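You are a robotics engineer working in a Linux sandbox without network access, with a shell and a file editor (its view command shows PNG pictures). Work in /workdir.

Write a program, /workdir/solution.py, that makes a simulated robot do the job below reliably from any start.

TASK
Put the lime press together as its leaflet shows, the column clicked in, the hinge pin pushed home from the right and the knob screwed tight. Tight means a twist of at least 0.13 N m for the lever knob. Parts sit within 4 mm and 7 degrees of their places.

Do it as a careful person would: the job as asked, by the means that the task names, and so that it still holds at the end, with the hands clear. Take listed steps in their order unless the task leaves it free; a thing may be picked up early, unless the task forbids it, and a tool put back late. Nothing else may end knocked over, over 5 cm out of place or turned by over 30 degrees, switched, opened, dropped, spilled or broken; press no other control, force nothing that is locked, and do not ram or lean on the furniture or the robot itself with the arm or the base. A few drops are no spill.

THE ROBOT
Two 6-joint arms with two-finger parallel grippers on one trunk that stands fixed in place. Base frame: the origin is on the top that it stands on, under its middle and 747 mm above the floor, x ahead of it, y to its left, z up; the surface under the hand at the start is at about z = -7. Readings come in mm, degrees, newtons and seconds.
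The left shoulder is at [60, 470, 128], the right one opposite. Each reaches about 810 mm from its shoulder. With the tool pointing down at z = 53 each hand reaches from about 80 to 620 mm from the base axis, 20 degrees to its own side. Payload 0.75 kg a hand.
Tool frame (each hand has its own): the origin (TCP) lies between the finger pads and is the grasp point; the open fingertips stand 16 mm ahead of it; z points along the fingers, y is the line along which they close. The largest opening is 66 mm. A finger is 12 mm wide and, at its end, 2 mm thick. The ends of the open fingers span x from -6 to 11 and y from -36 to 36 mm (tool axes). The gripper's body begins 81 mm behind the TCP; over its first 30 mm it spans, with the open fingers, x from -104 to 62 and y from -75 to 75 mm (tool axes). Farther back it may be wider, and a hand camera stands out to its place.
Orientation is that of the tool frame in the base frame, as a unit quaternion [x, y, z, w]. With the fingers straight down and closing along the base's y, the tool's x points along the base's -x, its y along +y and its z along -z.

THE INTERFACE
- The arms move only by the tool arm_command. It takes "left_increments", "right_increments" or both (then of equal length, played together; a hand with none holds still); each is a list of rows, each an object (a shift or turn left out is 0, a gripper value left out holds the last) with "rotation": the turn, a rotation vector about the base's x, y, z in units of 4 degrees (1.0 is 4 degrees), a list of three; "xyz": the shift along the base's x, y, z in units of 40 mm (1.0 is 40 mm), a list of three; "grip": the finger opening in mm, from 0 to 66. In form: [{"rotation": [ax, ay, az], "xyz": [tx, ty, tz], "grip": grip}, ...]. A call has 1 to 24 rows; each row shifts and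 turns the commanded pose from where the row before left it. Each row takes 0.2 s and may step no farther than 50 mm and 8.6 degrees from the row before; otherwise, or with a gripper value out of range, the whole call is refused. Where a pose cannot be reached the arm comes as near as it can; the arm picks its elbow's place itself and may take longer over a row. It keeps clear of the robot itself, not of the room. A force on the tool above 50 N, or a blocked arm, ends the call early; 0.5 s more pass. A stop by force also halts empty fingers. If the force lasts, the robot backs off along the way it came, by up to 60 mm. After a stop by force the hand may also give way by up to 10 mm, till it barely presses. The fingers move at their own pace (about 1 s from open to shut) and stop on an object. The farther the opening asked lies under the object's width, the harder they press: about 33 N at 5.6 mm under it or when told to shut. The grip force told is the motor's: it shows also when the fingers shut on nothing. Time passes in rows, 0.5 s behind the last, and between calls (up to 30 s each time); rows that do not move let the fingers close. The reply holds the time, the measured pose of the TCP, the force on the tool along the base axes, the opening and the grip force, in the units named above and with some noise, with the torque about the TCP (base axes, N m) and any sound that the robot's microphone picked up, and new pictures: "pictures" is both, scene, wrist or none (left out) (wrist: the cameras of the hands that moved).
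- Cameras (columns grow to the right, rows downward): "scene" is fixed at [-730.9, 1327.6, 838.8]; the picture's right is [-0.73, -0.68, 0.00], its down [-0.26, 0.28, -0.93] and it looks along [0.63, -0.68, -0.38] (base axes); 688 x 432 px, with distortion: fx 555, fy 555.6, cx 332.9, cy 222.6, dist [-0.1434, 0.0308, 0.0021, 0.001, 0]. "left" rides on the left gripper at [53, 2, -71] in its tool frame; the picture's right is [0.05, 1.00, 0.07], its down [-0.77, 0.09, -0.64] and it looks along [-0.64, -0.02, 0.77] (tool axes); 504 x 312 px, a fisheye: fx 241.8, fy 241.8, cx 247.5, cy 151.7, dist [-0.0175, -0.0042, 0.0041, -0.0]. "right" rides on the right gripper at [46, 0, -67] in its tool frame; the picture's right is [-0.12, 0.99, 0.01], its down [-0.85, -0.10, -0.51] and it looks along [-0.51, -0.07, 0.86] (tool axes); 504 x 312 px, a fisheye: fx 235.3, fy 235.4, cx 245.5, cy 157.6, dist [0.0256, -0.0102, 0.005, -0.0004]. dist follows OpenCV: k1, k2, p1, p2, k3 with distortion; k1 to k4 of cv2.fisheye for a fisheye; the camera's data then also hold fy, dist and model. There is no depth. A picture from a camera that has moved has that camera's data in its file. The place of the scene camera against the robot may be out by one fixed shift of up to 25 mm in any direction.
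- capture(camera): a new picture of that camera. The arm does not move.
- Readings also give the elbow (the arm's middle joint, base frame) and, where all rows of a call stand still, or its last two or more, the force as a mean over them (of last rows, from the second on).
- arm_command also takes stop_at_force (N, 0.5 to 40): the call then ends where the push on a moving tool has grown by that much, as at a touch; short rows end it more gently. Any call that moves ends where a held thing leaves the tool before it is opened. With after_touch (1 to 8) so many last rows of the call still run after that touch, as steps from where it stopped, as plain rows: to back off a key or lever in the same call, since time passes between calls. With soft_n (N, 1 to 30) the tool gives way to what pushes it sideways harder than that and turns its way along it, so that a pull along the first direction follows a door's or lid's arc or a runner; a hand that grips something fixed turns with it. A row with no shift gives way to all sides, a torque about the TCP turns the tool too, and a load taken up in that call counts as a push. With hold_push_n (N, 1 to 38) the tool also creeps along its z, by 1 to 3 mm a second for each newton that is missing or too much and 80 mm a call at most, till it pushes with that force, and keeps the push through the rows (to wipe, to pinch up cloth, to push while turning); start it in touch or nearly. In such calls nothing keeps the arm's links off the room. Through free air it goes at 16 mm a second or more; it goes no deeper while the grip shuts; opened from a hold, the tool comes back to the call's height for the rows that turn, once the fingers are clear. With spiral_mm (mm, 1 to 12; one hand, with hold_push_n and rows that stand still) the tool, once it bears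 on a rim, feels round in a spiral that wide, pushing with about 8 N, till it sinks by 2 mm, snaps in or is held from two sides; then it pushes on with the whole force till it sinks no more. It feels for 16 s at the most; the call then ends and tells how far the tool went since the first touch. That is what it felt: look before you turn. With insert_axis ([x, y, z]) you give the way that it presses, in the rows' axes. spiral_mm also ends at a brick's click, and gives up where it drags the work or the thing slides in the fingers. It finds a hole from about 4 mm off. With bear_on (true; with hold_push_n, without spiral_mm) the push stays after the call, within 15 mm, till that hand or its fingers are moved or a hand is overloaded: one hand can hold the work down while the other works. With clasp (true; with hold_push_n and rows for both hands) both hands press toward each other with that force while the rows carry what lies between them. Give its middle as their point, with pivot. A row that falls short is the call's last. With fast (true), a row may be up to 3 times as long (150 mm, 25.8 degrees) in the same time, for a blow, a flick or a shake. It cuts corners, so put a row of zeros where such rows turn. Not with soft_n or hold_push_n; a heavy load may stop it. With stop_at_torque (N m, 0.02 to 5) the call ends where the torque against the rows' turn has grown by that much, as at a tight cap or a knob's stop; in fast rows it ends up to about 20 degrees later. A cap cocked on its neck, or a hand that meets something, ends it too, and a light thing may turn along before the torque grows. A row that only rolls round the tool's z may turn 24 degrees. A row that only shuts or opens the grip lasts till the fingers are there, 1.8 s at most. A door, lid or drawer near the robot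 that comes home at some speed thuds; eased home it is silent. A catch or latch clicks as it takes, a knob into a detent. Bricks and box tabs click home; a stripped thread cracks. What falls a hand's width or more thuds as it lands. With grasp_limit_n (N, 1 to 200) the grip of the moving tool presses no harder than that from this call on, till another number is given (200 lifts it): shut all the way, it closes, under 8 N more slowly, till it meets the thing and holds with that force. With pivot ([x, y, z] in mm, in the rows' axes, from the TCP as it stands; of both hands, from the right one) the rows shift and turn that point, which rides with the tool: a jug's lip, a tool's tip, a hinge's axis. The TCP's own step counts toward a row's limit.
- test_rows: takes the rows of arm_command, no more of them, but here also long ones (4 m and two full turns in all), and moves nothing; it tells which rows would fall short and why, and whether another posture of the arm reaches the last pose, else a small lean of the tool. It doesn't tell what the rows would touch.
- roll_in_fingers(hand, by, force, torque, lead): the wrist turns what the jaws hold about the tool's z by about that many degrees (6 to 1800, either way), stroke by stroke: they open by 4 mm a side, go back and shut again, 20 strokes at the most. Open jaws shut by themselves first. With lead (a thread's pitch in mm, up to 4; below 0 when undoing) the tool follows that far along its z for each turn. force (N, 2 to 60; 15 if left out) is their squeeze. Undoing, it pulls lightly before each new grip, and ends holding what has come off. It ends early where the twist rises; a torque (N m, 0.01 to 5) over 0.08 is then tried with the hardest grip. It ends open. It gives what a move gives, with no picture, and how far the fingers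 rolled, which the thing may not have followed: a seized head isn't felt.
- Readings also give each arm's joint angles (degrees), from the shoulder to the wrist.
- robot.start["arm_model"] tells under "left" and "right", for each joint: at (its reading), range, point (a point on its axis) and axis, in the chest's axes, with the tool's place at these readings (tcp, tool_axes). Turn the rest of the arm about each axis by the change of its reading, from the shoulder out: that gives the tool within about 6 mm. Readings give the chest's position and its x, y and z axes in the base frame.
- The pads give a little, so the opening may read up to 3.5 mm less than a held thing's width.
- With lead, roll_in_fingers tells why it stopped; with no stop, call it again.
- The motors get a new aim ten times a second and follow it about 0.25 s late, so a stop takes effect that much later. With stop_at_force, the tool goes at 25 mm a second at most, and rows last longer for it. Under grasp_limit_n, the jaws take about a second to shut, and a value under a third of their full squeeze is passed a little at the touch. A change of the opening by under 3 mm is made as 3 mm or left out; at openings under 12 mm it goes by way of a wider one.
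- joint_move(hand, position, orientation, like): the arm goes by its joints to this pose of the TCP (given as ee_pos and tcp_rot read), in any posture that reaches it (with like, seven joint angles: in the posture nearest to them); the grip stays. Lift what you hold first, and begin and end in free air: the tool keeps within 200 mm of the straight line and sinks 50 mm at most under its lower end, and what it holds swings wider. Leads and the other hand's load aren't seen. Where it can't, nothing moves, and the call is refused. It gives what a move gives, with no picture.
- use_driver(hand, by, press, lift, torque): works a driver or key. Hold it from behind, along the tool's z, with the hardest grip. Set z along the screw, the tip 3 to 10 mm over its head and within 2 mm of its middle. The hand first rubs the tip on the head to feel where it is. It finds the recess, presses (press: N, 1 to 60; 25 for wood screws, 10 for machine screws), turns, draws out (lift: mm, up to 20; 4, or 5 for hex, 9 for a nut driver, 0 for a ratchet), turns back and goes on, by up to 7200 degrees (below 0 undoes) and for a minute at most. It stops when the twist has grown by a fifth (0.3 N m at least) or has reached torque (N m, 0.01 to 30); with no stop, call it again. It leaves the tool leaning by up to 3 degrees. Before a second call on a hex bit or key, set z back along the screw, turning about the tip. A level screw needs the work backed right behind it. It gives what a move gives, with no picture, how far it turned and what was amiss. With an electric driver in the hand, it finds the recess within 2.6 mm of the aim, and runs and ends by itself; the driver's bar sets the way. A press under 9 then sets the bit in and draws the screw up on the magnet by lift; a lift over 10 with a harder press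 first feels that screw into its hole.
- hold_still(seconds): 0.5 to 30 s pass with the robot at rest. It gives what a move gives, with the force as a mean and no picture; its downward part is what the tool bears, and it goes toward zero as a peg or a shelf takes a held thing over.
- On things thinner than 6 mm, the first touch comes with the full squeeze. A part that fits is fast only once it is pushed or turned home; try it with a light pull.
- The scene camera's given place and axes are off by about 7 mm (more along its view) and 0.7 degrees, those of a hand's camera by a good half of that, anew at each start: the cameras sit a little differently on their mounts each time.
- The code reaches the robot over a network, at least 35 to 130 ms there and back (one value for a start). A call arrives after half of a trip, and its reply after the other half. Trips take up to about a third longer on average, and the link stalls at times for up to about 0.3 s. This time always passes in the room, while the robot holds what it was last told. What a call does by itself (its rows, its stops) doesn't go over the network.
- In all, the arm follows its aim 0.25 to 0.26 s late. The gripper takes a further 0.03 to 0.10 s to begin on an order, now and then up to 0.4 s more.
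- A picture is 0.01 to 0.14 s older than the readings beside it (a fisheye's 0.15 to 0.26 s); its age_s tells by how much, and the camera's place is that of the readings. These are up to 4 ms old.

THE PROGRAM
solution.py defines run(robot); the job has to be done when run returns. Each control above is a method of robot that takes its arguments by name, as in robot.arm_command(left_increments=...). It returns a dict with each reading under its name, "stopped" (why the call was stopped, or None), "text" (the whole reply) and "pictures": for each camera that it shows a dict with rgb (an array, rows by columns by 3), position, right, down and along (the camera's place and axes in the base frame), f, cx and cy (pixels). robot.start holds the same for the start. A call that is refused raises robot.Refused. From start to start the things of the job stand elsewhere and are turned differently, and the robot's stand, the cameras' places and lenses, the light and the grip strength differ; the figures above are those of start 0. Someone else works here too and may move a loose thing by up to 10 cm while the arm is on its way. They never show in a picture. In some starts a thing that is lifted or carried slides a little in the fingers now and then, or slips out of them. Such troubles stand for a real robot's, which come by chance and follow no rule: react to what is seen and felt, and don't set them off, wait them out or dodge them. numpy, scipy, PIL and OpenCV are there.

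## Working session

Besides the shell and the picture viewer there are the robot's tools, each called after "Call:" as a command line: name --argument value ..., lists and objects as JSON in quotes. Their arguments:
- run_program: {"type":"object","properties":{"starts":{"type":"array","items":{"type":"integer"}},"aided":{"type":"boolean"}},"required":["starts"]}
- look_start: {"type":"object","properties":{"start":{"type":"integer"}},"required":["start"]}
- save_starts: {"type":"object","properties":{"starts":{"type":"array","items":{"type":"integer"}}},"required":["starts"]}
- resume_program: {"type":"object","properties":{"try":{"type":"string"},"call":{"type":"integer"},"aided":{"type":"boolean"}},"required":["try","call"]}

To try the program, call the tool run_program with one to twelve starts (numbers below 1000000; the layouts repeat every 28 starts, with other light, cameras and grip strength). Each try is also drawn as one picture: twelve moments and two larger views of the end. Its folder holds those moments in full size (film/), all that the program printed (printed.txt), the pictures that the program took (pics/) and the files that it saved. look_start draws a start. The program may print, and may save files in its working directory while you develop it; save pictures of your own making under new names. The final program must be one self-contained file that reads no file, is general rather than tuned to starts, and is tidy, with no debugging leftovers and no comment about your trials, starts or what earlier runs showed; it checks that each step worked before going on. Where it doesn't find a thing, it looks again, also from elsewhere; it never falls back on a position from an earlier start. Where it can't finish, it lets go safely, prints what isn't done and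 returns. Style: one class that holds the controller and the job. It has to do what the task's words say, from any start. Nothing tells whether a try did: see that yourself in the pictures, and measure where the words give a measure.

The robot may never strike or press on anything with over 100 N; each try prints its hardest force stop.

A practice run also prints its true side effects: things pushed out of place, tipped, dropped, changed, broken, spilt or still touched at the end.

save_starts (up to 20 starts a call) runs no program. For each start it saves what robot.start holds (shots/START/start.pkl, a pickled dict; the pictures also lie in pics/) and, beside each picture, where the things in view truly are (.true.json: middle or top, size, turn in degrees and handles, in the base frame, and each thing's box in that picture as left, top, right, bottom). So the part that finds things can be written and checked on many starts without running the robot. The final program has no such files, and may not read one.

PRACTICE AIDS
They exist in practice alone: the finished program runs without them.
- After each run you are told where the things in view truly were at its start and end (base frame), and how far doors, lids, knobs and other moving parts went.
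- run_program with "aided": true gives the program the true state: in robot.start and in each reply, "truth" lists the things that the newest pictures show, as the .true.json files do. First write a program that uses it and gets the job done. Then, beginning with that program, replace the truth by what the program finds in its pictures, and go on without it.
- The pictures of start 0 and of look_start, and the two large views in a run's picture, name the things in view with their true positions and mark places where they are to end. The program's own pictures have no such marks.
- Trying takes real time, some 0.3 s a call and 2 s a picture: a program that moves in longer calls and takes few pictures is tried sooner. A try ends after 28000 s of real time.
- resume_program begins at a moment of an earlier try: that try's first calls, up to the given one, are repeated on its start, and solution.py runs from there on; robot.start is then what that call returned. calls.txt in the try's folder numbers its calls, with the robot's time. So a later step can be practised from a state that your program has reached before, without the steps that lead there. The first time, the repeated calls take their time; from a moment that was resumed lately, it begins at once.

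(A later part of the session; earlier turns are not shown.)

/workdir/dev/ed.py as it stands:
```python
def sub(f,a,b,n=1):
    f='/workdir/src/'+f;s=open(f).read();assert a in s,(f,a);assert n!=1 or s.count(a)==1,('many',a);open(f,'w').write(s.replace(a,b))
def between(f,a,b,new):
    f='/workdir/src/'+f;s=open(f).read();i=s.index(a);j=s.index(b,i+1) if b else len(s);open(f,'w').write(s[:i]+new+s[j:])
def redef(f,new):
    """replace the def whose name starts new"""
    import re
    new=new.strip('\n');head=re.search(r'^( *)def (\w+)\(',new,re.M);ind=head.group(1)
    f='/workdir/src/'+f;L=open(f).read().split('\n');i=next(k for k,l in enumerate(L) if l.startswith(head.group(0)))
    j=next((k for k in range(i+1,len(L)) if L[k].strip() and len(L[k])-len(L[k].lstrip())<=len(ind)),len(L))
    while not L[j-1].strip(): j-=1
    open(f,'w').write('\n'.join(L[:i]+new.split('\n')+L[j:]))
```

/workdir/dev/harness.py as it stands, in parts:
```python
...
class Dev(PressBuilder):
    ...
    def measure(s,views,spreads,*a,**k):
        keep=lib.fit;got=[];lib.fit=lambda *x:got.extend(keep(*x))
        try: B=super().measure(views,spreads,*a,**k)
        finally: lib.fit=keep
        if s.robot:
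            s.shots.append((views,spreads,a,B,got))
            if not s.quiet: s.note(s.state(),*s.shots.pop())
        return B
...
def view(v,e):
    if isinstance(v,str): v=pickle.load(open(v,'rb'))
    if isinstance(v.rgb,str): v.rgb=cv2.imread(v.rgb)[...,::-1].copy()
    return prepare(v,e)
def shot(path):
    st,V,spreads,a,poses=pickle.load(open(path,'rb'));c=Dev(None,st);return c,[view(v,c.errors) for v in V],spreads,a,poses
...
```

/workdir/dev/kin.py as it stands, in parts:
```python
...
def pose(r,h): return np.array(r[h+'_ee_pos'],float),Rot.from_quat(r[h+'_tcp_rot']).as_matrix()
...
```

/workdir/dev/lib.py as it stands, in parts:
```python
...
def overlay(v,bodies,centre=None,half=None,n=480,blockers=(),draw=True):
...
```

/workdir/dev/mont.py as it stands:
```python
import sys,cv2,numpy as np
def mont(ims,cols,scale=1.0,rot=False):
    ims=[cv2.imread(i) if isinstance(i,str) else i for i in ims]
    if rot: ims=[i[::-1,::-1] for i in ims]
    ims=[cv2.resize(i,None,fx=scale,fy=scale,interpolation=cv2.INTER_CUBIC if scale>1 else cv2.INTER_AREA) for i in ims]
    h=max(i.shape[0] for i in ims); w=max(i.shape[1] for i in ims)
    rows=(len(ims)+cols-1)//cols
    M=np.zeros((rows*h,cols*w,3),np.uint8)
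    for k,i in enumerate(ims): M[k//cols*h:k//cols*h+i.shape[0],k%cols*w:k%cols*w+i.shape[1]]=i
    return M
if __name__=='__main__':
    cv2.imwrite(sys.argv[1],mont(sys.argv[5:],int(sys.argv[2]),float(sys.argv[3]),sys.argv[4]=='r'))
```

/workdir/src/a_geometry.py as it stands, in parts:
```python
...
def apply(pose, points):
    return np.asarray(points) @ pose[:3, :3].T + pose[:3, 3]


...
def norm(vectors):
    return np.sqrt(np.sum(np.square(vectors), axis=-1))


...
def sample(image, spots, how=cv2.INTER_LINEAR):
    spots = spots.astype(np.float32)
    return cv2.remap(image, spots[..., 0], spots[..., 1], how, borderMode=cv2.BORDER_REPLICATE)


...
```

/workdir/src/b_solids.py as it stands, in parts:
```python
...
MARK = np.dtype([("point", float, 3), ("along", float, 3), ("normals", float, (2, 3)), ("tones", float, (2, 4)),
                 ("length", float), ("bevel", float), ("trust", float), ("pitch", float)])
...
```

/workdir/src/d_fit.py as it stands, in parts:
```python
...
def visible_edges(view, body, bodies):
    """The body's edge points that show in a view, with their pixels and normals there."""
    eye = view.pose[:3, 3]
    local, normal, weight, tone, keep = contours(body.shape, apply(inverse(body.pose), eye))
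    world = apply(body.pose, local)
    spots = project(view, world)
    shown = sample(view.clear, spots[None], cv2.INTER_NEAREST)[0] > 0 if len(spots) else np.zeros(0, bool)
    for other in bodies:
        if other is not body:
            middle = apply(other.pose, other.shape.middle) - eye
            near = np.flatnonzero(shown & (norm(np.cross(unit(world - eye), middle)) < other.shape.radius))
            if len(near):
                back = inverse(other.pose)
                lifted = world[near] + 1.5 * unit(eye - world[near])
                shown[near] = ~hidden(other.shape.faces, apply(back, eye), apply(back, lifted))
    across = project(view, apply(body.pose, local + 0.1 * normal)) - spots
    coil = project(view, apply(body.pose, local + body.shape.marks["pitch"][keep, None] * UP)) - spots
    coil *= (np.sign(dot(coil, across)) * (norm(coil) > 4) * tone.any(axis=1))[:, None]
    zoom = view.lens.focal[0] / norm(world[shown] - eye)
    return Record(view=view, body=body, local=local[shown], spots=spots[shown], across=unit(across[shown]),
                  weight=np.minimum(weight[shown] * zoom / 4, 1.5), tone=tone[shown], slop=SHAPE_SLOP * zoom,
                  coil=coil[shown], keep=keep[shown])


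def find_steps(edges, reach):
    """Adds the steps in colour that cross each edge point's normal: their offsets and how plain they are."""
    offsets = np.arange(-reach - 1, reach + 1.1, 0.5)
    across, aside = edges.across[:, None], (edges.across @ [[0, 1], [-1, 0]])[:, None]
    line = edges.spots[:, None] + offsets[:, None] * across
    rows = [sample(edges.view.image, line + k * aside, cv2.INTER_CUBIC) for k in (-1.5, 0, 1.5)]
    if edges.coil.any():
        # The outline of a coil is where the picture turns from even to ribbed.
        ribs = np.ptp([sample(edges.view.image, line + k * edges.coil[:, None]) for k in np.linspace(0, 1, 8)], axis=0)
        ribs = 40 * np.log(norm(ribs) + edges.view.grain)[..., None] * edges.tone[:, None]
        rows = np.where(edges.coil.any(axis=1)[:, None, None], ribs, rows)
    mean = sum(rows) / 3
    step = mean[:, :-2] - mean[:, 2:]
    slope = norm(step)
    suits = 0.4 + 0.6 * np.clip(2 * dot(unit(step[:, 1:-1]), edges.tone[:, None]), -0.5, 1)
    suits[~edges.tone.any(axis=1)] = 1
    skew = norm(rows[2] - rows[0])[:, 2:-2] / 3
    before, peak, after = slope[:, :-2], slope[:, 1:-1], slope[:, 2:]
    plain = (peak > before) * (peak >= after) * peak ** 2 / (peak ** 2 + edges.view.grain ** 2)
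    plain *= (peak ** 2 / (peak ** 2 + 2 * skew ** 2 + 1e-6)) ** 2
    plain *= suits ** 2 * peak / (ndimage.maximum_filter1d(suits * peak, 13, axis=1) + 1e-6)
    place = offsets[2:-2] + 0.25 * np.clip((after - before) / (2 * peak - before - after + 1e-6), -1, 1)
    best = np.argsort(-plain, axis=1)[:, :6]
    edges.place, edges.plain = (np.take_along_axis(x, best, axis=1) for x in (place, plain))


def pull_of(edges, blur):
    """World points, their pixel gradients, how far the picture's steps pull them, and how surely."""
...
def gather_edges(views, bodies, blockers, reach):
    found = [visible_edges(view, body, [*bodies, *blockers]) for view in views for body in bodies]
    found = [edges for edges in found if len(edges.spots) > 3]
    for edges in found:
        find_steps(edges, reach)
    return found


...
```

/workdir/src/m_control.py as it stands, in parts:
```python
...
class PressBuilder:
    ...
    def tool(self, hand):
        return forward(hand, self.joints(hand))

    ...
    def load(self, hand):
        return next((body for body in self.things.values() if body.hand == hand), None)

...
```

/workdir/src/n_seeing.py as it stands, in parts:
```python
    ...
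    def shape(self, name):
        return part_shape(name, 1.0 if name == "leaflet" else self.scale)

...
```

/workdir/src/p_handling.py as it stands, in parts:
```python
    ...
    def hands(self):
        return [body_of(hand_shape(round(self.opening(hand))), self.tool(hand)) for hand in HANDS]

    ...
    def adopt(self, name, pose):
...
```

```bash
cd /workdir && cat src/a_geometry.py | sed -n 1,206p; cd dev; cat lib.py; python3 -c "
from harness import *
for f in sorted(glob.glob('/workdir/runs/041_start39/state_*lined*.pkl'))[:6]:
    d=pickle.load(open(f,'rb'));print(os.path.basename(f),{h:v.round(2) for h,v in d['lead'].items()})
"; cat t14.py
```

```text
"""Puts the lime press together with two arms and their hand cameras.

The arms first calibrate themselves from a survey of the table.  Parts are found and measured by
fitting the edges of their shapes to the pictures, also while they are held.  Lengths are in mm and
angles in degrees; a pose is a 4 x 4 matrix.
"""
import functools
import itertools
import math
from types import SimpleNamespace as Record

import cv2
import numpy as np
from scipy import ndimage, sparse
from scipy.sparse.csgraph import dijkstra
from scipy.spatial import ConvexHull, KDTree
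from scipy.spatial.transform import Rotation

# ---------------------------------------------------------------- poses


def shift(x=0.0, y=0.0, z=0.0):
    pose = np.eye(4)
    pose[:3, 3] = x, y, z
    return pose


def turn(axis, angle):
    i, j = {"x": (1, 2), "y": (2, 0), "z": (0, 1)}[axis]
    pose = np.eye(4)
    pose[i, i] = pose[j, j] = np.cos(np.radians(angle))
    pose[j, i] = np.sin(np.radians(angle))
    pose[i, j] = -pose[j, i]
    return pose


def pose_of(position, axes):
    pose = shift(*position)
    pose[:3, :3] = axes
    return pose


def from_six(six):
    """The pose with this shift and this rotation vector."""
    return pose_of(six[:3], cv2.Rodrigues(np.radians(six[3:]))[0])


def to_six(pose):
    return np.r_[pose[:3, 3], Rotation.from_matrix(pose[:3, :3]).as_rotvec(degrees=True)]


def inverse(pose):
    return pose_of(-pose[:3, 3] @ pose[:3, :3], pose[:3, :3].T)


def apply(pose, points):
    return np.asarray(points) @ pose[:3, :3].T + pose[:3, 3]


def step_between(a, b):
    """Shift and rotation vector, along the world's axes, that lead from pose a to pose b."""
    return np.r_[b[:3, 3] - a[:3, 3], to_six(b @ inverse(a))[3:]]


def stepped(pose, six):
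    return pose_of(pose[:3, 3] + six[:3], from_six(six)[:3, :3] @ pose[:3, :3])


def norm(vectors):
    return np.sqrt(np.sum(np.square(vectors), axis=-1))


def unit(vectors):
    return vectors / (norm(vectors)[..., None] + 1e-12)


def dot(a, b):
    return np.sum(a * b, axis=-1)


def wrap(angle):
    return (angle + 180) % 360 - 180


def heading(vector):
    return np.degrees(np.arctan2(vector[1], vector[0]))


def angle_between(a, b):
    return np.degrees(np.arccos(np.clip(dot(unit(a), unit(b)), -1, 1)))


# ---------------------------------------------------------------- arms

HANDS = ("left", "right")
OTHER = {"left": "right", "right": "left"}
SHOULDER = {"left": np.array([60.0, 470, 128]), "right": np.array([60.0, -470, 128])}
JOINT_SIGN = {"left": np.array([-1, 1, 1, -1, 1, -1]), "right": np.ones(6)}
JOINT_LOW = np.array([-175.0, -104, 2, -175, -105, -175])
JOINT_HIGH = np.array([175.0, 70, 178, 175, 126, 175])
UPPER_ARM = (59.6, 0.0, 300.0)
FOREARM = 300.0
HAND_LENGTH = 199.7
UP = np.array([0.0, 0, 1])
DOWN = turn("y", 180)


def link_poses(hand, q):
    """The frames behind each of the six joints; the last is the tool's."""
    waist = shift(*SHOULDER[hand]) @ turn("z", q[0])
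    upper = waist @ turn("y", q[1])
    elbow = upper @ shift(*UPPER_ARM) @ turn("y", q[2])
    forearm = elbow @ shift(z=FOREARM) @ turn("z", q[3])
    wrist = forearm @ turn("y", q[4])
    return waist, upper, elbow, forearm, wrist, wrist @ turn("z", q[5]) @ shift(z=HAND_LENGTH)


def forward(hand, q):
    return link_poses(hand, q)[-1]


def jacobian(hand, q):
    """Shift and turn of the tool for one degree of each joint."""
    links = link_poses(hand, q)
    axes = np.array([link[:3, k] for link, k in zip(links, (2, 1, 1, 2, 1, 2))])
    levers = np.array([links[-1][:3, 3] - link[:3, 3] for link in links])
    return np.vstack([np.radians(np.cross(axes, levers).T), axes.T])


def joints_for(hand, tool, margin=0.0):
    """Joint angles with the elbow up and the wrist bent down, or None out of reach."""
    x, y, z = (tool[:3, 3] - tool[:3, 2] * HAND_LENGTH - SHOULDER[hand]).tolist()
    reach, upper = math.hypot(x, y, z), math.hypot(*UPPER_ARM)
    if not 100 < reach < upper + FOREARM - 1 - max(margin, 0):
        return None
    crank, waist = math.atan2(UPPER_ARM[0], UPPER_ARM[2]), math.atan2(y, x)
    lift = math.acos((upper ** 2 + reach ** 2 - FOREARM ** 2) / (2 * upper * reach))
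    shoulder = math.atan2(math.hypot(x, y), z) - lift - crank
    elbow = crank + math.acos((reach ** 2 - upper ** 2 - FOREARM ** 2) / (2 * upper * FOREARM))
    a, b, c, d = math.cos(waist), math.sin(waist), math.cos(shoulder + elbow), math.sin(shoulder + elbow)
    rest = np.dot([(a * c, b * c, -d), (-b, a, 0), (a * d, b * d, c)], tool[:3, :3]).tolist()
    q = np.degrees((waist, shoulder, elbow, math.atan2(rest[1][2], rest[0][2]),
                    math.atan2(math.hypot(*rest[2][:2]), rest[2][2]), math.atan2(rest[2][1], -rest[2][0])))
    return q if min(np.minimum(q - JOINT_LOW, JOINT_HIGH - q).tolist()) > margin else None


def wrist_radius(q):
    """How far the wrist is from the waist's axis, near which the arm can't be steered."""
    shoulder, forearm = math.radians(q[1]), math.radians(q[1] + q[2])
    return UPPER_ARM[0] * math.cos(shoulder) + UPPER_ARM[2] * math.sin(shoulder) + FOREARM * math.sin(forearm)


def read_tool(reply, hand):
    return pose_of(reply[hand + "_ee_pos"], Rotation.from_quat(reply[hand + "_tcp_rot"]).as_matrix())


def read_joints(reply, hand):
    """The joint readings, made finer with the help of the tool's reading."""
    q = np.delete(reply[hand + "_joint angles"], 2) * JOINT_SIGN[hand]
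    weight = np.repeat([10.0, 20.0], 3)
    miss = step_between(forward(hand, q), read_tool(reply, hand))
    system = np.vstack([jacobian(hand, q) * weight[:, None], 25 * np.eye(6)])
    return q + np.linalg.lstsq(system, np.r_[miss * weight, np.zeros(6)], rcond=None)[0]


# ---------------------------------------------------------------- fisheye cameras


def distortion(lens, angle):
    square, k = angle * angle, lens.dist
    return 1 + square * (k[0] + square * (k[1] + square * (k[2] + square * k[3])))


def pixels(lens, points):
    """Where points, given in the camera's frame, show in the picture."""
    radius = norm(points[..., :2]) + 1e-9
    angle = np.minimum(np.arctan2(radius, points[..., 2]), 1.5)
    return points[..., :2] * (angle * distortion(lens, angle) / radius)[..., None] * lens.focal + lens.centre


def rays(lens, spots):
    flat = (np.asarray(spots, float) - lens.centre) / lens.focal
    angle = radius = norm(flat) + 1e-9
    for _ in range(6):
        angle = radius / distortion(lens, angle)
    return np.concatenate([flat * (np.sin(angle) / radius)[..., None], np.cos(angle)[..., None]], axis=-1)


def project(view, points):
    return pixels(view.lens, apply(inverse(view.pose), points))


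def sample(image, spots, how=cv2.INTER_LINEAR):
    spots = spots.astype(np.float32)
    return cv2.remap(image, spots[..., 0], spots[..., 1], how, borderMode=cv2.BORDER_REPLICATE)


def lens_of(picture):
    return Record(focal=np.array([picture["f"], picture["fy"]]), centre=np.array([picture["cx"], picture["cy"]]),
                  dist=np.array(picture["dist"]))


def camera_pose(picture):
    axes = np.array([picture["right"], picture["down"], picture["along"]]).T
    return pose_of(picture["position"], Rotation.from_matrix(axes).as_matrix())

import pickle,sys,glob,time,os
sys.path.insert(0,'/workdir/dev')
os.environ.setdefault('OPENBLAS_NUM_THREADS','1')
import linecache
_src=''.join(open(_f).read() for _f in sorted(glob.glob('/workdir/src/*.py')));linecache.cache['SRC']=(len(_src),None,_src.splitlines(True),'SRC');exec(compile(_src,'SRC','exec'))
from mont import mont
np.set_printoptions(precision=2,suppress=True,linewidth=200)
NAMES={'lime press base':'base','steel juice cup':'cup','funnel holder':'holder','press funnel':'funnel','strainer cone':'cone','return spring':'spring','press head':'head','press lever':'lever','hinge pin':'pin','press column':'column','lever knob':'knob','press parts rack':'rack'}
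def rawview(s,pose):
    p=s['pic'];img=channels(p['rgb'])
    dark=(cv2.GaussianBlur(p['rgb'].max(2),(0,0),2)<62).astype(np.uint8)&(img[...,1]<img[...,0]*1.2+3);dark=cv2.morphologyEx(dark,cv2.MORPH_OPEN,np.ones((5,5)));n,lab,st,_=cv2.connectedComponentsWithStats(dark)
    bad=np.isin(lab,[i for i in range(1,n) if st[i,4]>3000]);bad[[0,-1]]=1;bad[:,[0,-1]]=1
    return Record(hand=s['cam'],lens=lens_of(p),pose=pose,image=img,rgb=p['rgb'],clear=1-cv2.dilate(bad.astype(np.uint8),np.ones((9,9))),grain=5.,tag=s['tag'])
def load11():
    S=sum([pickle.load(open(f'/workdir/runs/{d}/log.pkl','rb'))['shots'] for d in ['005_start11','006_start11']],[])
    C=pickle.load(open('/workdir/dev/cal11.pkl','rb'))[0][0][1]
    return S,[rawview(s,c) for s,c in zip(S,C)]
def overlay(v,bodies,centre=None,half=None,n=480,blockers=(),draw=True):
    if centre is None: x0=y0=0;k=n/504;size=(n,int(312*k))
    else:
        c=project(v,np.array(centre,float));h=half*v.lens.focal[0]/norm(centre-v.pose[:3,3]);x0,y0=c-h;k=n/(2*h);size=(n,n)
    im=cv2.warpAffine(np.ascontiguousarray(v.rgb[...,::-1]),np.array([[k,0,-k*x0],[0,k,-k*y0]]),size,flags=cv2.INTER_CUBIC)
    for i,b in enumerate(bodies if draw else []):
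        e=visible_edges(v,b,[*bodies,*blockers])
        for s in (e.spots-[x0,y0])*k: cv2.circle(im,(int(s[0]*16),int(s[1]*16)),14,[(255,0,255),(0,0,255),(255,255,0),(0,255,255),(255,80,0)][i%5],-1,cv2.LINE_AA,4)
    return np.ascontiguousarray(im[::-1,::-1])
def plane(v,F,xr,yr,k=6,grid=10):
    x=np.arange(xr[0],xr[1],1/k);y=np.arange(yr[1],yr[0],-1/k);W=apply(F,np.stack(np.broadcast_arrays(x[None],y[:,None],0),-1))
    im=sample(np.ascontiguousarray(v.rgb[...,::-1]),project(v,W),cv2.INTER_CUBIC)
    for gx in range(int(np.ceil(xr[0]/grid))*grid,xr[1],grid):
        cv2.putText(im,str(gx),(int((gx-xr[0])*k)-6,10),0,.35,(255,255,255))
        for gy in range(int(np.ceil(yr[0]/grid))*grid,yr[1],grid):
            cv2.drawMarker(im,(int((gx-xr[0])*k),int((yr[1]-gy)*k)),(255,0,255),0,4)
            cv2.putText(im,str(gy),(0,int((yr[1]-gy)*k)+3),0,.35,(255,255,255))
    return im
import json
def from_pics(d,start):
    st=pickle.load(open(f'/workdir/shots/{start}/start.pkl','rb'));S=[]
    for f in sorted(glob.glob(d+'/pics/*.json'))[3:]:
        p=json.load(open(f));h=f.split('_')[-1][:-5]
        if h not in HANDS: continue
        p['rgb']=cv2.imread(f[:-4]+'png')[...,::-1].copy();m=inverse(read_tool(st,h))@camera_pose(st['pictures'][h])
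        S.append(dict(cam=h,pic=p,tag='',mount=m,q=joints_for(h,camera_pose(p)@inverse(m),-3)))
    return S
def truth_of(k):
    T={}
    for f in glob.glob(f'/workdir/shots/{k}/pics/*.true.json'):
        for t in json.load(open(f))['things']: T[NAMES.get(t['name'],t['name'])]=t
    return T
def true11():
    S,V=load11();o,MT=pickle.load(open('/workdir/dev/cal11.pkl','rb'));o=o[0][0]
    for s,v in zip(S,V):
        i=12*HANDS.index(v.hand);v.clear=clear_of_fingers(v.lens,MT[v.hand]@from_six(o[i+6:i+12]),s['read'][v.hand+'_opening'],v.rgb.shape)
    return S,V
def masked(v):
    im=(255*(v.rgb[...,::-1]/255.)**.6).astype(np.uint8).copy();cv2.drawContours(im,cv2.findContours(v.clear,cv2.RETR_LIST,1)[0],-1,(255,0,255));return im
K12=[0,1,3,6,9,10,13,15,18,19,22,26]
def survey_of(k): return pickle.load(open(f'/workdir/runs/011_start{k}/survey.pkl','rb'))[0]
def true_pose(n,t,s):
    z=t['foot_top_z'][0];P=shift(*t['centre'][:2],z)
    if n=='pin': return P@turn('z',t['yaw']+180)@shift(-9.15*s)
    if n=='leaflet': return P@turn('z',t['yaw']+90)@shift(-t['size'][1]/2)
    return P@turn('z',t['yaw']-90)@shift(-s*dict(base=50,holder=45.6,head=42.5,lever=72.8).get(n,0))
def cal_of(k,f='cal12.pkl'):
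    V=survey_of(k);e,z,L=pickle.load(open('/workdir/dev/'+f,'rb'))[k][:3]
    sights=[finger_sight([v for v in V if v.hand==h]) for h in HANDS]
    for v in V: prepare(v,e)
    return V,e,sights,[Record(a=V[i],b=V[j],one=a,two=b) for i,j,a,b in L]
def true_world(k):
    from mock import Mock
    c=PressBuilder(Mock(k));T=truth_of(k);T.update(json.load(open('/workdir/dev/extra_truth.json')).get(str(k),{}) if os.path.exists('/workdir/dev/extra_truth.json') else {});T['leaflet']=T.get('lime press leaflet');c.scale=T['base']['size'][1]/160;c.table=T['base']['foot_top_z'][0]
    for n in ('base',*SEATS,'leaflet'):
        if T.get(n): c.things[n]=body_of(c.shape(n),true_pose(n,T[n],c.scale));c.things[n].pose[2,3]=max(c.things[n].pose[2,3],c.table)
    y=T['column']['yaw']%180-270;c.things['rack']=body_of(c.shape('rack'),shift(*T['column']['centre'][:2],c.table)@turn('z',y)@shift(*-c.scale*COLUMN_IN_RACK[:2]))
    return c,T
state_column_lined_193.pkl {'left': array([-0.31, -1.19, -0.15, -0.53, -0.49,  0.08]), 'right': array([ 0.02, -0.95,  0.4 ,  0.07, -0.34, -0.15])}
state_cone_lined_442.pkl {'left': array([-0.27, -0.83, -0.03,  0.8 , -0.29, -0.82]), 'right': array([-0.08, -0.57,  0.35,  0.59, -0.42, -0.15])}
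state_cup_lined_253.pkl {'left': array([-0.19, -1.11,  0.33,  0.38, -0.27, -0.78]), 'right': array([-0.14, -0.4 , -0.58,  0.43,  0.45, -0.86])}
state_funnel_lined_387.pkl {'left': array([ 0.11, -0.73, -0.29,  0.16, -0.49, -0.19]), 'right': array([ 0.23, -0.38,  0.37,  0.64, -0.93, -0.43])}
state_head_lined_592.pkl {'left': array([-0.21, -0.73, -0.98,  0.26,  0.  , -0.07]), 'right': array([ 0.15, -2.02,  0.87,  1.18, -1.18, -0.83])}
state_holder_lined_302.pkl {'left': array([-0.07, -0.84, -0.39, -0.04, -0.18, -0.45]), 'right': array([ 0.07, -1.14,  0.43,  0.13,  0.09, -0.35])}
from harness import *
ims=[]
for run,ns in (('040_start9',(432,441,444,459,484,498)),('040_start11',(660,670,674,689,708))):
    g=None
    for n in ns:
        c,V,sp,a,poses=shot(f'/workdir/runs/{run}/v/m{n:04d}.pkl');b=c.things['spring']
        if b.hand:
            if g is None: g=b.grip.copy()
            c.adopt('spring',c.tool(b.hand)@g)
        p0=b.pose;B=c.measure(V,sp,(6,3,1.5));r=B[0]
        print(run,n,len(V),f's{r.support:.2f}/{r.seen:.0f}',to_six(inverse(p0)@r.pose).round(1))
        if n in(432,441,459,660,670,689,708):
            for v in c.shots and [] or V: ims.append(overlay(v,[r],apply(r.pose,r.shape.middle),36,220,blockers=c.hands()))
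cv2.imwrite('/tmp/a.png',mont(ims,6))
```

```bash
cd /workdir && cat src/b_solids.py
```

```text
# ---------------------------------------------------------------- solids and their edges

# How a face differs from its surroundings in red, green, blue and greenness.
PLAIN, GREEN, BRIGHT = (0, 0, 0, 0), (0, 0, 0, 1), (0.1, 0.45, 0.8, 0.35)
BLACK, DARK, WOOD = (-0.65, -0.6, -0.45, 0), (-0.58, -0.58, -0.58, 0), (0.3, 0.7, -0.3, 0.55)
# Points along a solid's edges, with the normals and tones of the faces on their two sides.
MARK = np.dtype([("point", float, 3), ("along", float, 3), ("normals", float, (2, 3)), ("tones", float, (2, 4)),
                 ("length", float), ("bevel", float), ("trust", float), ("pitch", float)])


def loft(rings, bevel=0.0, trust=1.0, tone=PLAIN, pitch=0.0):
    """A solid through anticlockwise rings of points that go up on its outside.

    Bevel, trust and pitch may be given for each ring, the tone for each band between two rings.  Edges with a
    pitch stand for the outline of a coil of wire round the z axis.
    """
    a = np.array(rings, float)
    b = np.roll(a, -1, axis=1)
    normal = unit(np.cross(b[1:] - a[:-1], a[1:] - b[:-1]))
    faces = np.concatenate([np.stack(corners, axis=2).reshape(-1, 3, 3)
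                            for corners in ((a[:-1], b[:-1], b[1:]), (a[:-1], b[1:], a[1:]))])
    faces = faces[norm(np.cross(faces[:, 1] - faces[:, 0], faces[:, 2] - faces[:, 0])) > 1e-6]
    tone = np.broadcast_to(tone, (len(a) - 1, 4))
    bevel, trust, pitch = (np.broadcast_to(value, len(a)) for value in (bevel, trust, pitch))
    closed, marks = np.allclose(a[0], a[-1]), []
    for i, j in np.ndindex(normal.shape[:2]):
        edges = [(a[i + 1, j], (normal[i, j - 1], normal[i, j]), tone[[i, i]], max(trust[i:i + 2]))]
        if i or closed:
            edges.append((b[i, j], (normal[i, j], normal[i - 1, j]), tone[[i, i - 1]], trust[i]))
        for end, normals, tones, worth in edges:
            span = end - a[i, j]
            length = norm(span)
            if worth and length > 1e-6 and normals[0] @ normals[1] < 0.9999:
                count = int(np.ceil(length / 2.2))
                marks += [(a[i, j] + span * (k + 0.5) / count, span / length, normals, tones, length / count,
                           bevel[i], worth, pitch[i]) for k in range(count)]
    return Record(faces=faces, marks=np.array(marks, MARK))


def outline(x0, x1, y0, y1, z, radius=(0, 0, 0, 0)):
    """A rectangle with these corner radii."""
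    points = []
    for k, (x, y, r) in enumerate(zip((x1, x0, x0, x1), (y1, y1, y0, y0), radius)):
        cx, cy = x - r * (1 if k in (0, 3) else -1), y - r * (1 if k < 2 else -1)
        for angle in np.radians(90 * k + np.linspace(0, 90, 7 if r else 1)):
            points.append((cx + r * np.cos(angle), cy + r * np.sin(angle), z))
    return np.array(points)


def capped(rings, **style):
    return loft([0 * rings[0] + rings[0].mean(axis=0), *rings, 0 * rings[0] + rings[-1].mean(axis=0)], **style)


def block(x0, x1, y0, y1, z0, z1, **style):
    return capped([outline(x0, x1, y0, y1, z) for z in (z0, z1)], **style)


def sleeve(outer, inner, z0, z1):
    """A green rectangular tube, given by its outer and inner half sizes."""
    rings = [outline(-x, x, -y, y, z) for (x, y), z in
             ((outer, z0), (outer, z1), (inner, z1), (inner, z0), (outer, z0))]
    return loft(rings, bevel=(1.2, 1.2, 0, 0, 1.2), trust=(1, 1, 1.5, 0, 1), tone=(GREEN, GREEN, DARK, GREEN))


def pierced(rim, z1, hole, floor=None, bevel=0.0, tone=PLAIN, hole_trust=1.0):
    """A plate from the outline rim up to z1 with a round hole (x, y, radius), which may have a floor."""
    middle, ahead = np.array(hole[:2]), np.roll(rim, -1, axis=0)
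    steps = np.maximum(1, np.round(angle_between(rim[:, :2] - middle, ahead[:, :2] - middle) / 10))
    z0 = rim[0, 2]
    rim = np.concatenate([np.linspace(a[:2], b[:2], int(n), endpoint=False) for a, b, n in zip(rim, ahead, steps)])
    bore = middle + hole[2] * unit(rim - middle)
    rings = [(rim, z0, bevel, 1), (rim, z1, bevel, 1), (bore, z1, 0, hole_trust)]
    if floor is None:
        rings += [(bore, z0, 0, hole_trust), rings[0]]
    else:
        rings = [(0 * bore + middle, z0, 0, 0), *rings, (bore, floor, 0, 0), (0 * bore + middle, floor, 0, 0)]
    return loft([np.c_[flat, np.full(len(flat), z)] for flat, z, _, _ in rings], [ring[2] for ring in rings],
                [ring[3] for ring in rings], tone)


def lathe(profile, sides=32, **style):
    """A solid of revolution through (radius, z) pairs."""
    angle = np.linspace(0, 2 * np.pi, sides, endpoint=False)
    return loft([np.c_[r * np.cos(angle), r * np.sin(angle), np.full(sides, z)] for r, z in profile], **style)


def moved(pose, solid):
    marks = solid.marks.copy()
    marks["point"] = apply(pose, marks["point"])
    for field in ("along", "normals"):
        marks[field] = marks[field] @ pose[:3, :3].T
    return Record(faces=apply(pose, solid.faces), marks=marks)


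def shape_of(solids, scale=1.0):
    marks = np.concatenate([solid.marks for solid in solids])
    marks["point"] *= scale
    faces = np.concatenate([solid.faces for solid in solids]) * scale
    low, high = faces.min(axis=(0, 1)), faces.max(axis=(0, 1))
    return Record(faces=faces, marks=marks, low=low, high=high, middle=(low + high) / 2,
                  radius=norm(high - low) / 2)


def hidden(faces, eye, points):
    """Which points lie behind the faces, seen from the eye."""
    a, b, c = (faces - eye).transpose(1, 0, 2)
    volume = dot(np.cross(a, b), c)
    front = volume < -1e-6
    a, b, c, sight = a[front], b[front], c[front], (points - eye).astype(np.float32)
    u, v, w = (sight @ (np.cross(p, q) / volume[front, None]).T.astype(np.float32)
               for p, q in ((b, c), (c, a), (a, b)))
    return ((u >= 0) & (v >= 0) & (w >= 0) & (u + v + w > 1.002)).any(axis=1)


def contours(shape, eye):
    """The outlines and creases that show from the eye: points, normals, weights and the tones inside them."""
    marks = shape.marks
    facing = dot(marks["normals"], (eye - marks["point"])[:, None]) > 0
    fold = dot(marks["normals"][:, 0], marks["normals"][:, 1])
    keep = np.flatnonzero((facing[:, 0] != facing[:, 1]) | ((fold < 0.75) & facing[:, 0]))
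    lifted = marks["point"][keep] + 0.25 * unit(marks["normals"][keep].sum(axis=1))
    keep = keep[~hidden(shape.faces, eye, lifted)]
    marks, facing, fold = marks[keep], facing[keep], fold[keep, None]
    sight, out = unit(eye - marks["point"]), unit(marks["normals"].sum(axis=1))
    rim = facing[:, :1] != facing[:, 1:]
    across = np.cross(marks["along"], sight)
    normal = unit(np.where(fold < 0.75, across, out - sight * dot(out, sight)[:, None]))
    normal *= np.where(rim & (dot(normal, out)[:, None] < 0), -1, 1)
    rounding = np.where(rim, normal, out) - out / np.sqrt(np.maximum(0.5 + fold / 2, 0.1))
    weight = marks["length"] * np.abs(dot(across, normal)) * marks["trust"] * np.where(rim[:, 0], 1.0, 0.5)
    front = np.where(facing[:, :1], marks["tones"][:, 0], marks["tones"][:, 1])
    back = marks["tones"].sum(axis=1) - front
    tone = np.where((back == DARK).all(axis=1)[:, None], -back, np.where(rim, front, front - back))
    tone = np.where((front == DARK).all(axis=1)[:, None], np.where(rim, front, front - back), tone)
    return marks["point"] + marks["bevel"][:, None] * rounding, normal, weight, unit(tone), keep
```

```bash
cd /workdir/dev && cp -r ../src ../src_041 && cat > t16.py <<'E'
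from harness import *
out=[]
for run,ns in (('040_start9',(432,441,444,459,484,498)),('040_start11',(660,670,674,689,708))):
    g=None
    for n in ns:
        c,V,sp,a,poses=shot(f'/workdir/runs/{run}/v/m{n:04d}.pkl');b=c.things['spring']
        if b.hand:
            if g is None: g=b.grip.copy()
            c.adopt('spring',c.tool(b.hand)@g)
        p0=b.pose;B=c.measure(V,sp,(6,3,1.5));r=B[0]
        out.append(f'{r.support:.2f}')
print('true old',*out);out=[]
for run in ('041_start39','041_start29','041_start37','041_start40'):
  out=[]
  for f in sorted(glob.glob(f'/workdir/runs/{run}/v/m*.pkl')):
    sp=pickle.load(open(f,'rb'))[2]
    if list(sp)[0]=='spring':
        c,V,sp,a,poses=shot(f);r=c.measure(V,sp,*a)[0];out.append(f'{r.support:.2f}({norm(r.pose[:3,3]-poses[0][:3,3]):.1f})')
  print(run,*out)
for n in ('0505b','0509','0523'):
    c,V,sp,a,poses=shot(f'/workdir/runs/041_start34/v/m{n}.pkl');c.adopt('spring',poses[0]);r=c.measure(V,sp,(12,6,3,1.5))[0];print('false',n,list(sp),f'{r.support:.2f}/{r.seen:.0f}')
E
python3 t16.py; python3 - <<'E'
from ed import *
sub('b_solids.py','''    return Record(faces=faces, marks=np.array(marks, MARK))
''','''    marks = np.array(marks, MARK)
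    marks["pitch"] *= np.where(marks["point"][:, 2] > a[..., 2].max() / 2, 1, -1)
    return Record(faces=faces, marks=marks)
''')
sub('d_fit.py','''    coil *= (np.sign(dot(coil, across)) * (norm(coil) > 4) * tone.any(axis=1))[:, None]''','''    coil *= ((norm(coil) > 4) & tone.any(axis=1))[:, None]''')
between('d_fit.py','        ribs = np.ptp(','        rows = np.where(edges.coil','''        turns = [sample(edges.view.image, line + k * edges.coil[:, None]) for k in np.linspace(-2, 1, 22)]
        ribs = np.min([norm(np.ptp(turns[first:first + 8], axis=0)) for first in (0, 7, 14)], axis=0)
        ribs = 60 * np.log(ribs + 3 * edges.view.grain)[..., None] * edges.tone[:, None]
''')
E
python3 t16.py
```

```text
true old 0.72 0.70 0.54 0.59 0.57 0.47 0.66 0.68 0.69 0.59 0.62
041_start39 0.67(0.0) 0.72(0.0) 0.64(0.0) 0.63(4.0) 0.63(0.0) 0.57(0.0) 0.60(0.0) 0.63(0.0) 0.57(0.0) 0.69(0.0) 0.64(0.0) 0.68(0.0) 0.65(0.0)
041_start29 0.67(0.0) 0.67(0.0) 0.67(0.0) 0.66(0.0) 0.64(0.0) 0.64(0.0) 0.66(0.0)
041_start37 0.71(0.0) 0.73(0.0) 0.70(0.0) 0.59(0.0) 0.58(0.0) 0.57(0.0) 0.64(0.0)
041_start40 0.70(0.0) 0.73(0.0) 0.66(0.0) 0.62(0.0) 0.61(0.0) 0.61(0.0) 0.65(0.0) 0.64(0.0) 0.63(0.0) 0.66(0.0) 0.65(0.0) 0.62(0.0) 0.62(0.0)
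false 0505b ['spring'] 0.51/103
false 0509 ['spring'] 0.33/75
false 0523 ['spring'] 0.41/70
true old 0.73 0.75 0.68 0.66 0.62 0.56 0.71 0.73 0.74 0.71 0.72
041_start39 0.69(0.3) 0.72(1.1) 0.71(0.8) 0.71(3.6) 0.65(1.1) 0.66(0.8) 0.67(0.2) 0.72(0.3) 0.63(0.4) 0.72(0.1) 0.69(0.8) 0.72(0.1) 0.69(0.4)
041_start29 0.69(0.9) 0.73(0.5) 0.72(0.2) 0.72(0.5) 0.72(0.3) 0.72(0.2) 0.68(0.9)
041_start37 0.71(3.6) 0.75(0.1) 0.75(0.2) 0.67(0.3) 0.68(0.1) 0.66(0.6) 0.69(1.2)
041_start40 0.71(0.6) 0.75(0.5) 0.69(1.1) 0.71(0.4) 0.70(0.6) 0.67(0.3) 0.70(0.5) 0.69(0.6) 0.68(0.8) 0.68(0.9) 0.69(0.6) 0.68(1.2) 0.68(2.0)
false 0505b ['spring'] 0.60/110
false 0509 ['spring'] 0.44/72
false 0523 ['spring'] 0.50/69
```

```bash
cd /workdir/dev && cat > t17.py <<'E'
from harness import *
ims=[]
for n in ('0505b','0509','0523'):
    c,V,sp,a,poses=shot(f'/workdir/runs/041_start34/v/m{n}.pkl');c.adopt('spring',poses[0]);r=c.measure(V,sp,(12,6,3,1.5))[0]
    for v in V:
        e=gather_edges([v],[r],c.hands(),5)
        if e:
            e=e[0];su=pull_of(e,.6)[3];co=e.coil.any(1)
            print(n,v.hand,'grain',round(v.grain,1),'coil w',e.weight[co].sum().round(),(e.weight*su)[co].sum().round(),'rest',e.weight[~co].sum().round(),(e.weight*su)[~co].sum().round(),np.median(norm(e.coil)))
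        ims.append(overlay(v,[r],apply(r.pose,r.shape.middle),45,260,blockers=c.hands()))
cv2.imwrite('/tmp/a.png',mont(ims,5))
E
python3 t17.py
```

```text
0505b left grain 4.3 coil w 66.0 43.0 rest 12.0 7.0 8.738440236863678
0505b right grain 3.9 coil w 39.0 14.0 rest 0.0 0.0 5.822990831986968
0509 right grain 4.1 coil w 61.0 30.0 rest 13.0 4.0 6.753269545546433
0523 left grain 4.0 coil w 64.0 36.0 rest 14.0 4.0 6.863135541669156
```

View /tmp/a.png

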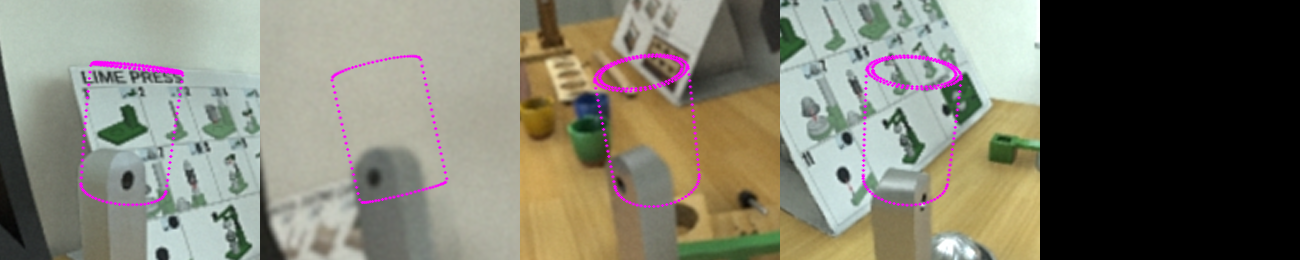

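```bash
cd /workdir/dev && for g in 25 15; do sed -i -E "s/ribs = [0-9]+ \* np.log/ribs = $g * np.log/" ../src/d_fit.py; echo gain $g; python3 t16.py; done
```

```text
gain 25
true old 0.70 0.71 0.60 0.60 0.54 0.55 0.70 0.71 0.71 0.67 0.67
041_start39 0.68(0.2) 0.71(1.5) 0.70(0.7) 0.67(4.7) 0.58(2.7) 0.62(1.0) 0.70(1.0) 0.67(0.2) 0.69(0.3) 0.70(0.1) 0.67(0.3) 0.70(0.1) 0.71(1.5)
041_start29 0.67(1.4) 0.70(0.5) 0.69(0.2) 0.70(0.6) 0.69(0.3) 0.70(0.2) 0.64(0.8)
041_start37 0.68(3.4) 0.72(0.2) 0.74(0.2) 0.65(0.1) 0.65(0.1) 0.62(0.5) 0.67(1.4)
041_start40 0.71(0.5) 0.73(0.5) 0.67(0.9) 0.69(0.4) 0.68(0.6) 0.64(0.3) 0.66(0.8) 0.64(1.4) 0.63(0.7) 0.66(0.6) 0.66(0.5) 0.62(1.3) 0.65(1.9)
false 0505b ['spring'] 0.50/110
false 0509 ['spring'] 0.37/75
false 0523 ['spring'] 0.45/71
gain 15
true old 0.64 0.67 0.51 0.52 0.46 0.48 0.66 0.68 0.65 0.62 0.62
041_start39 0.65(0.3) 0.67(1.9) 0.67(0.7) 0.64(4.9) 0.57(2.7) 0.56(0.8) 0.65(1.1) 0.61(0.7) 0.64(0.3) 0.68(0.1) 0.63(0.3) 0.68(0.1) 0.68(1.6)
041_start29 0.64(1.3) 0.64(0.3) 0.65(0.2) 0.66(0.6) 0.65(0.3) 0.66(0.3) 0.61(0.6)
041_start37 0.65(1.6) 0.69(0.3) 0.72(0.3) 0.61(0.2) 0.61(0.0) 0.59(1.2) 0.63(1.4)
041_start40 0.69(0.5) 0.71(0.4) 0.65(1.0) 0.65(0.4) 0.64(0.7) 0.60(0.3) 0.61(0.9) 0.60(1.2) 0.58(0.6) 0.63(0.4) 0.63(0.5) 0.64(1.5) 0.62(2.0)
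false 0505b ['spring'] 0.42/107
false 0509 ['spring'] 0.36/69
false 0523 ['spring'] 0.32/77
```

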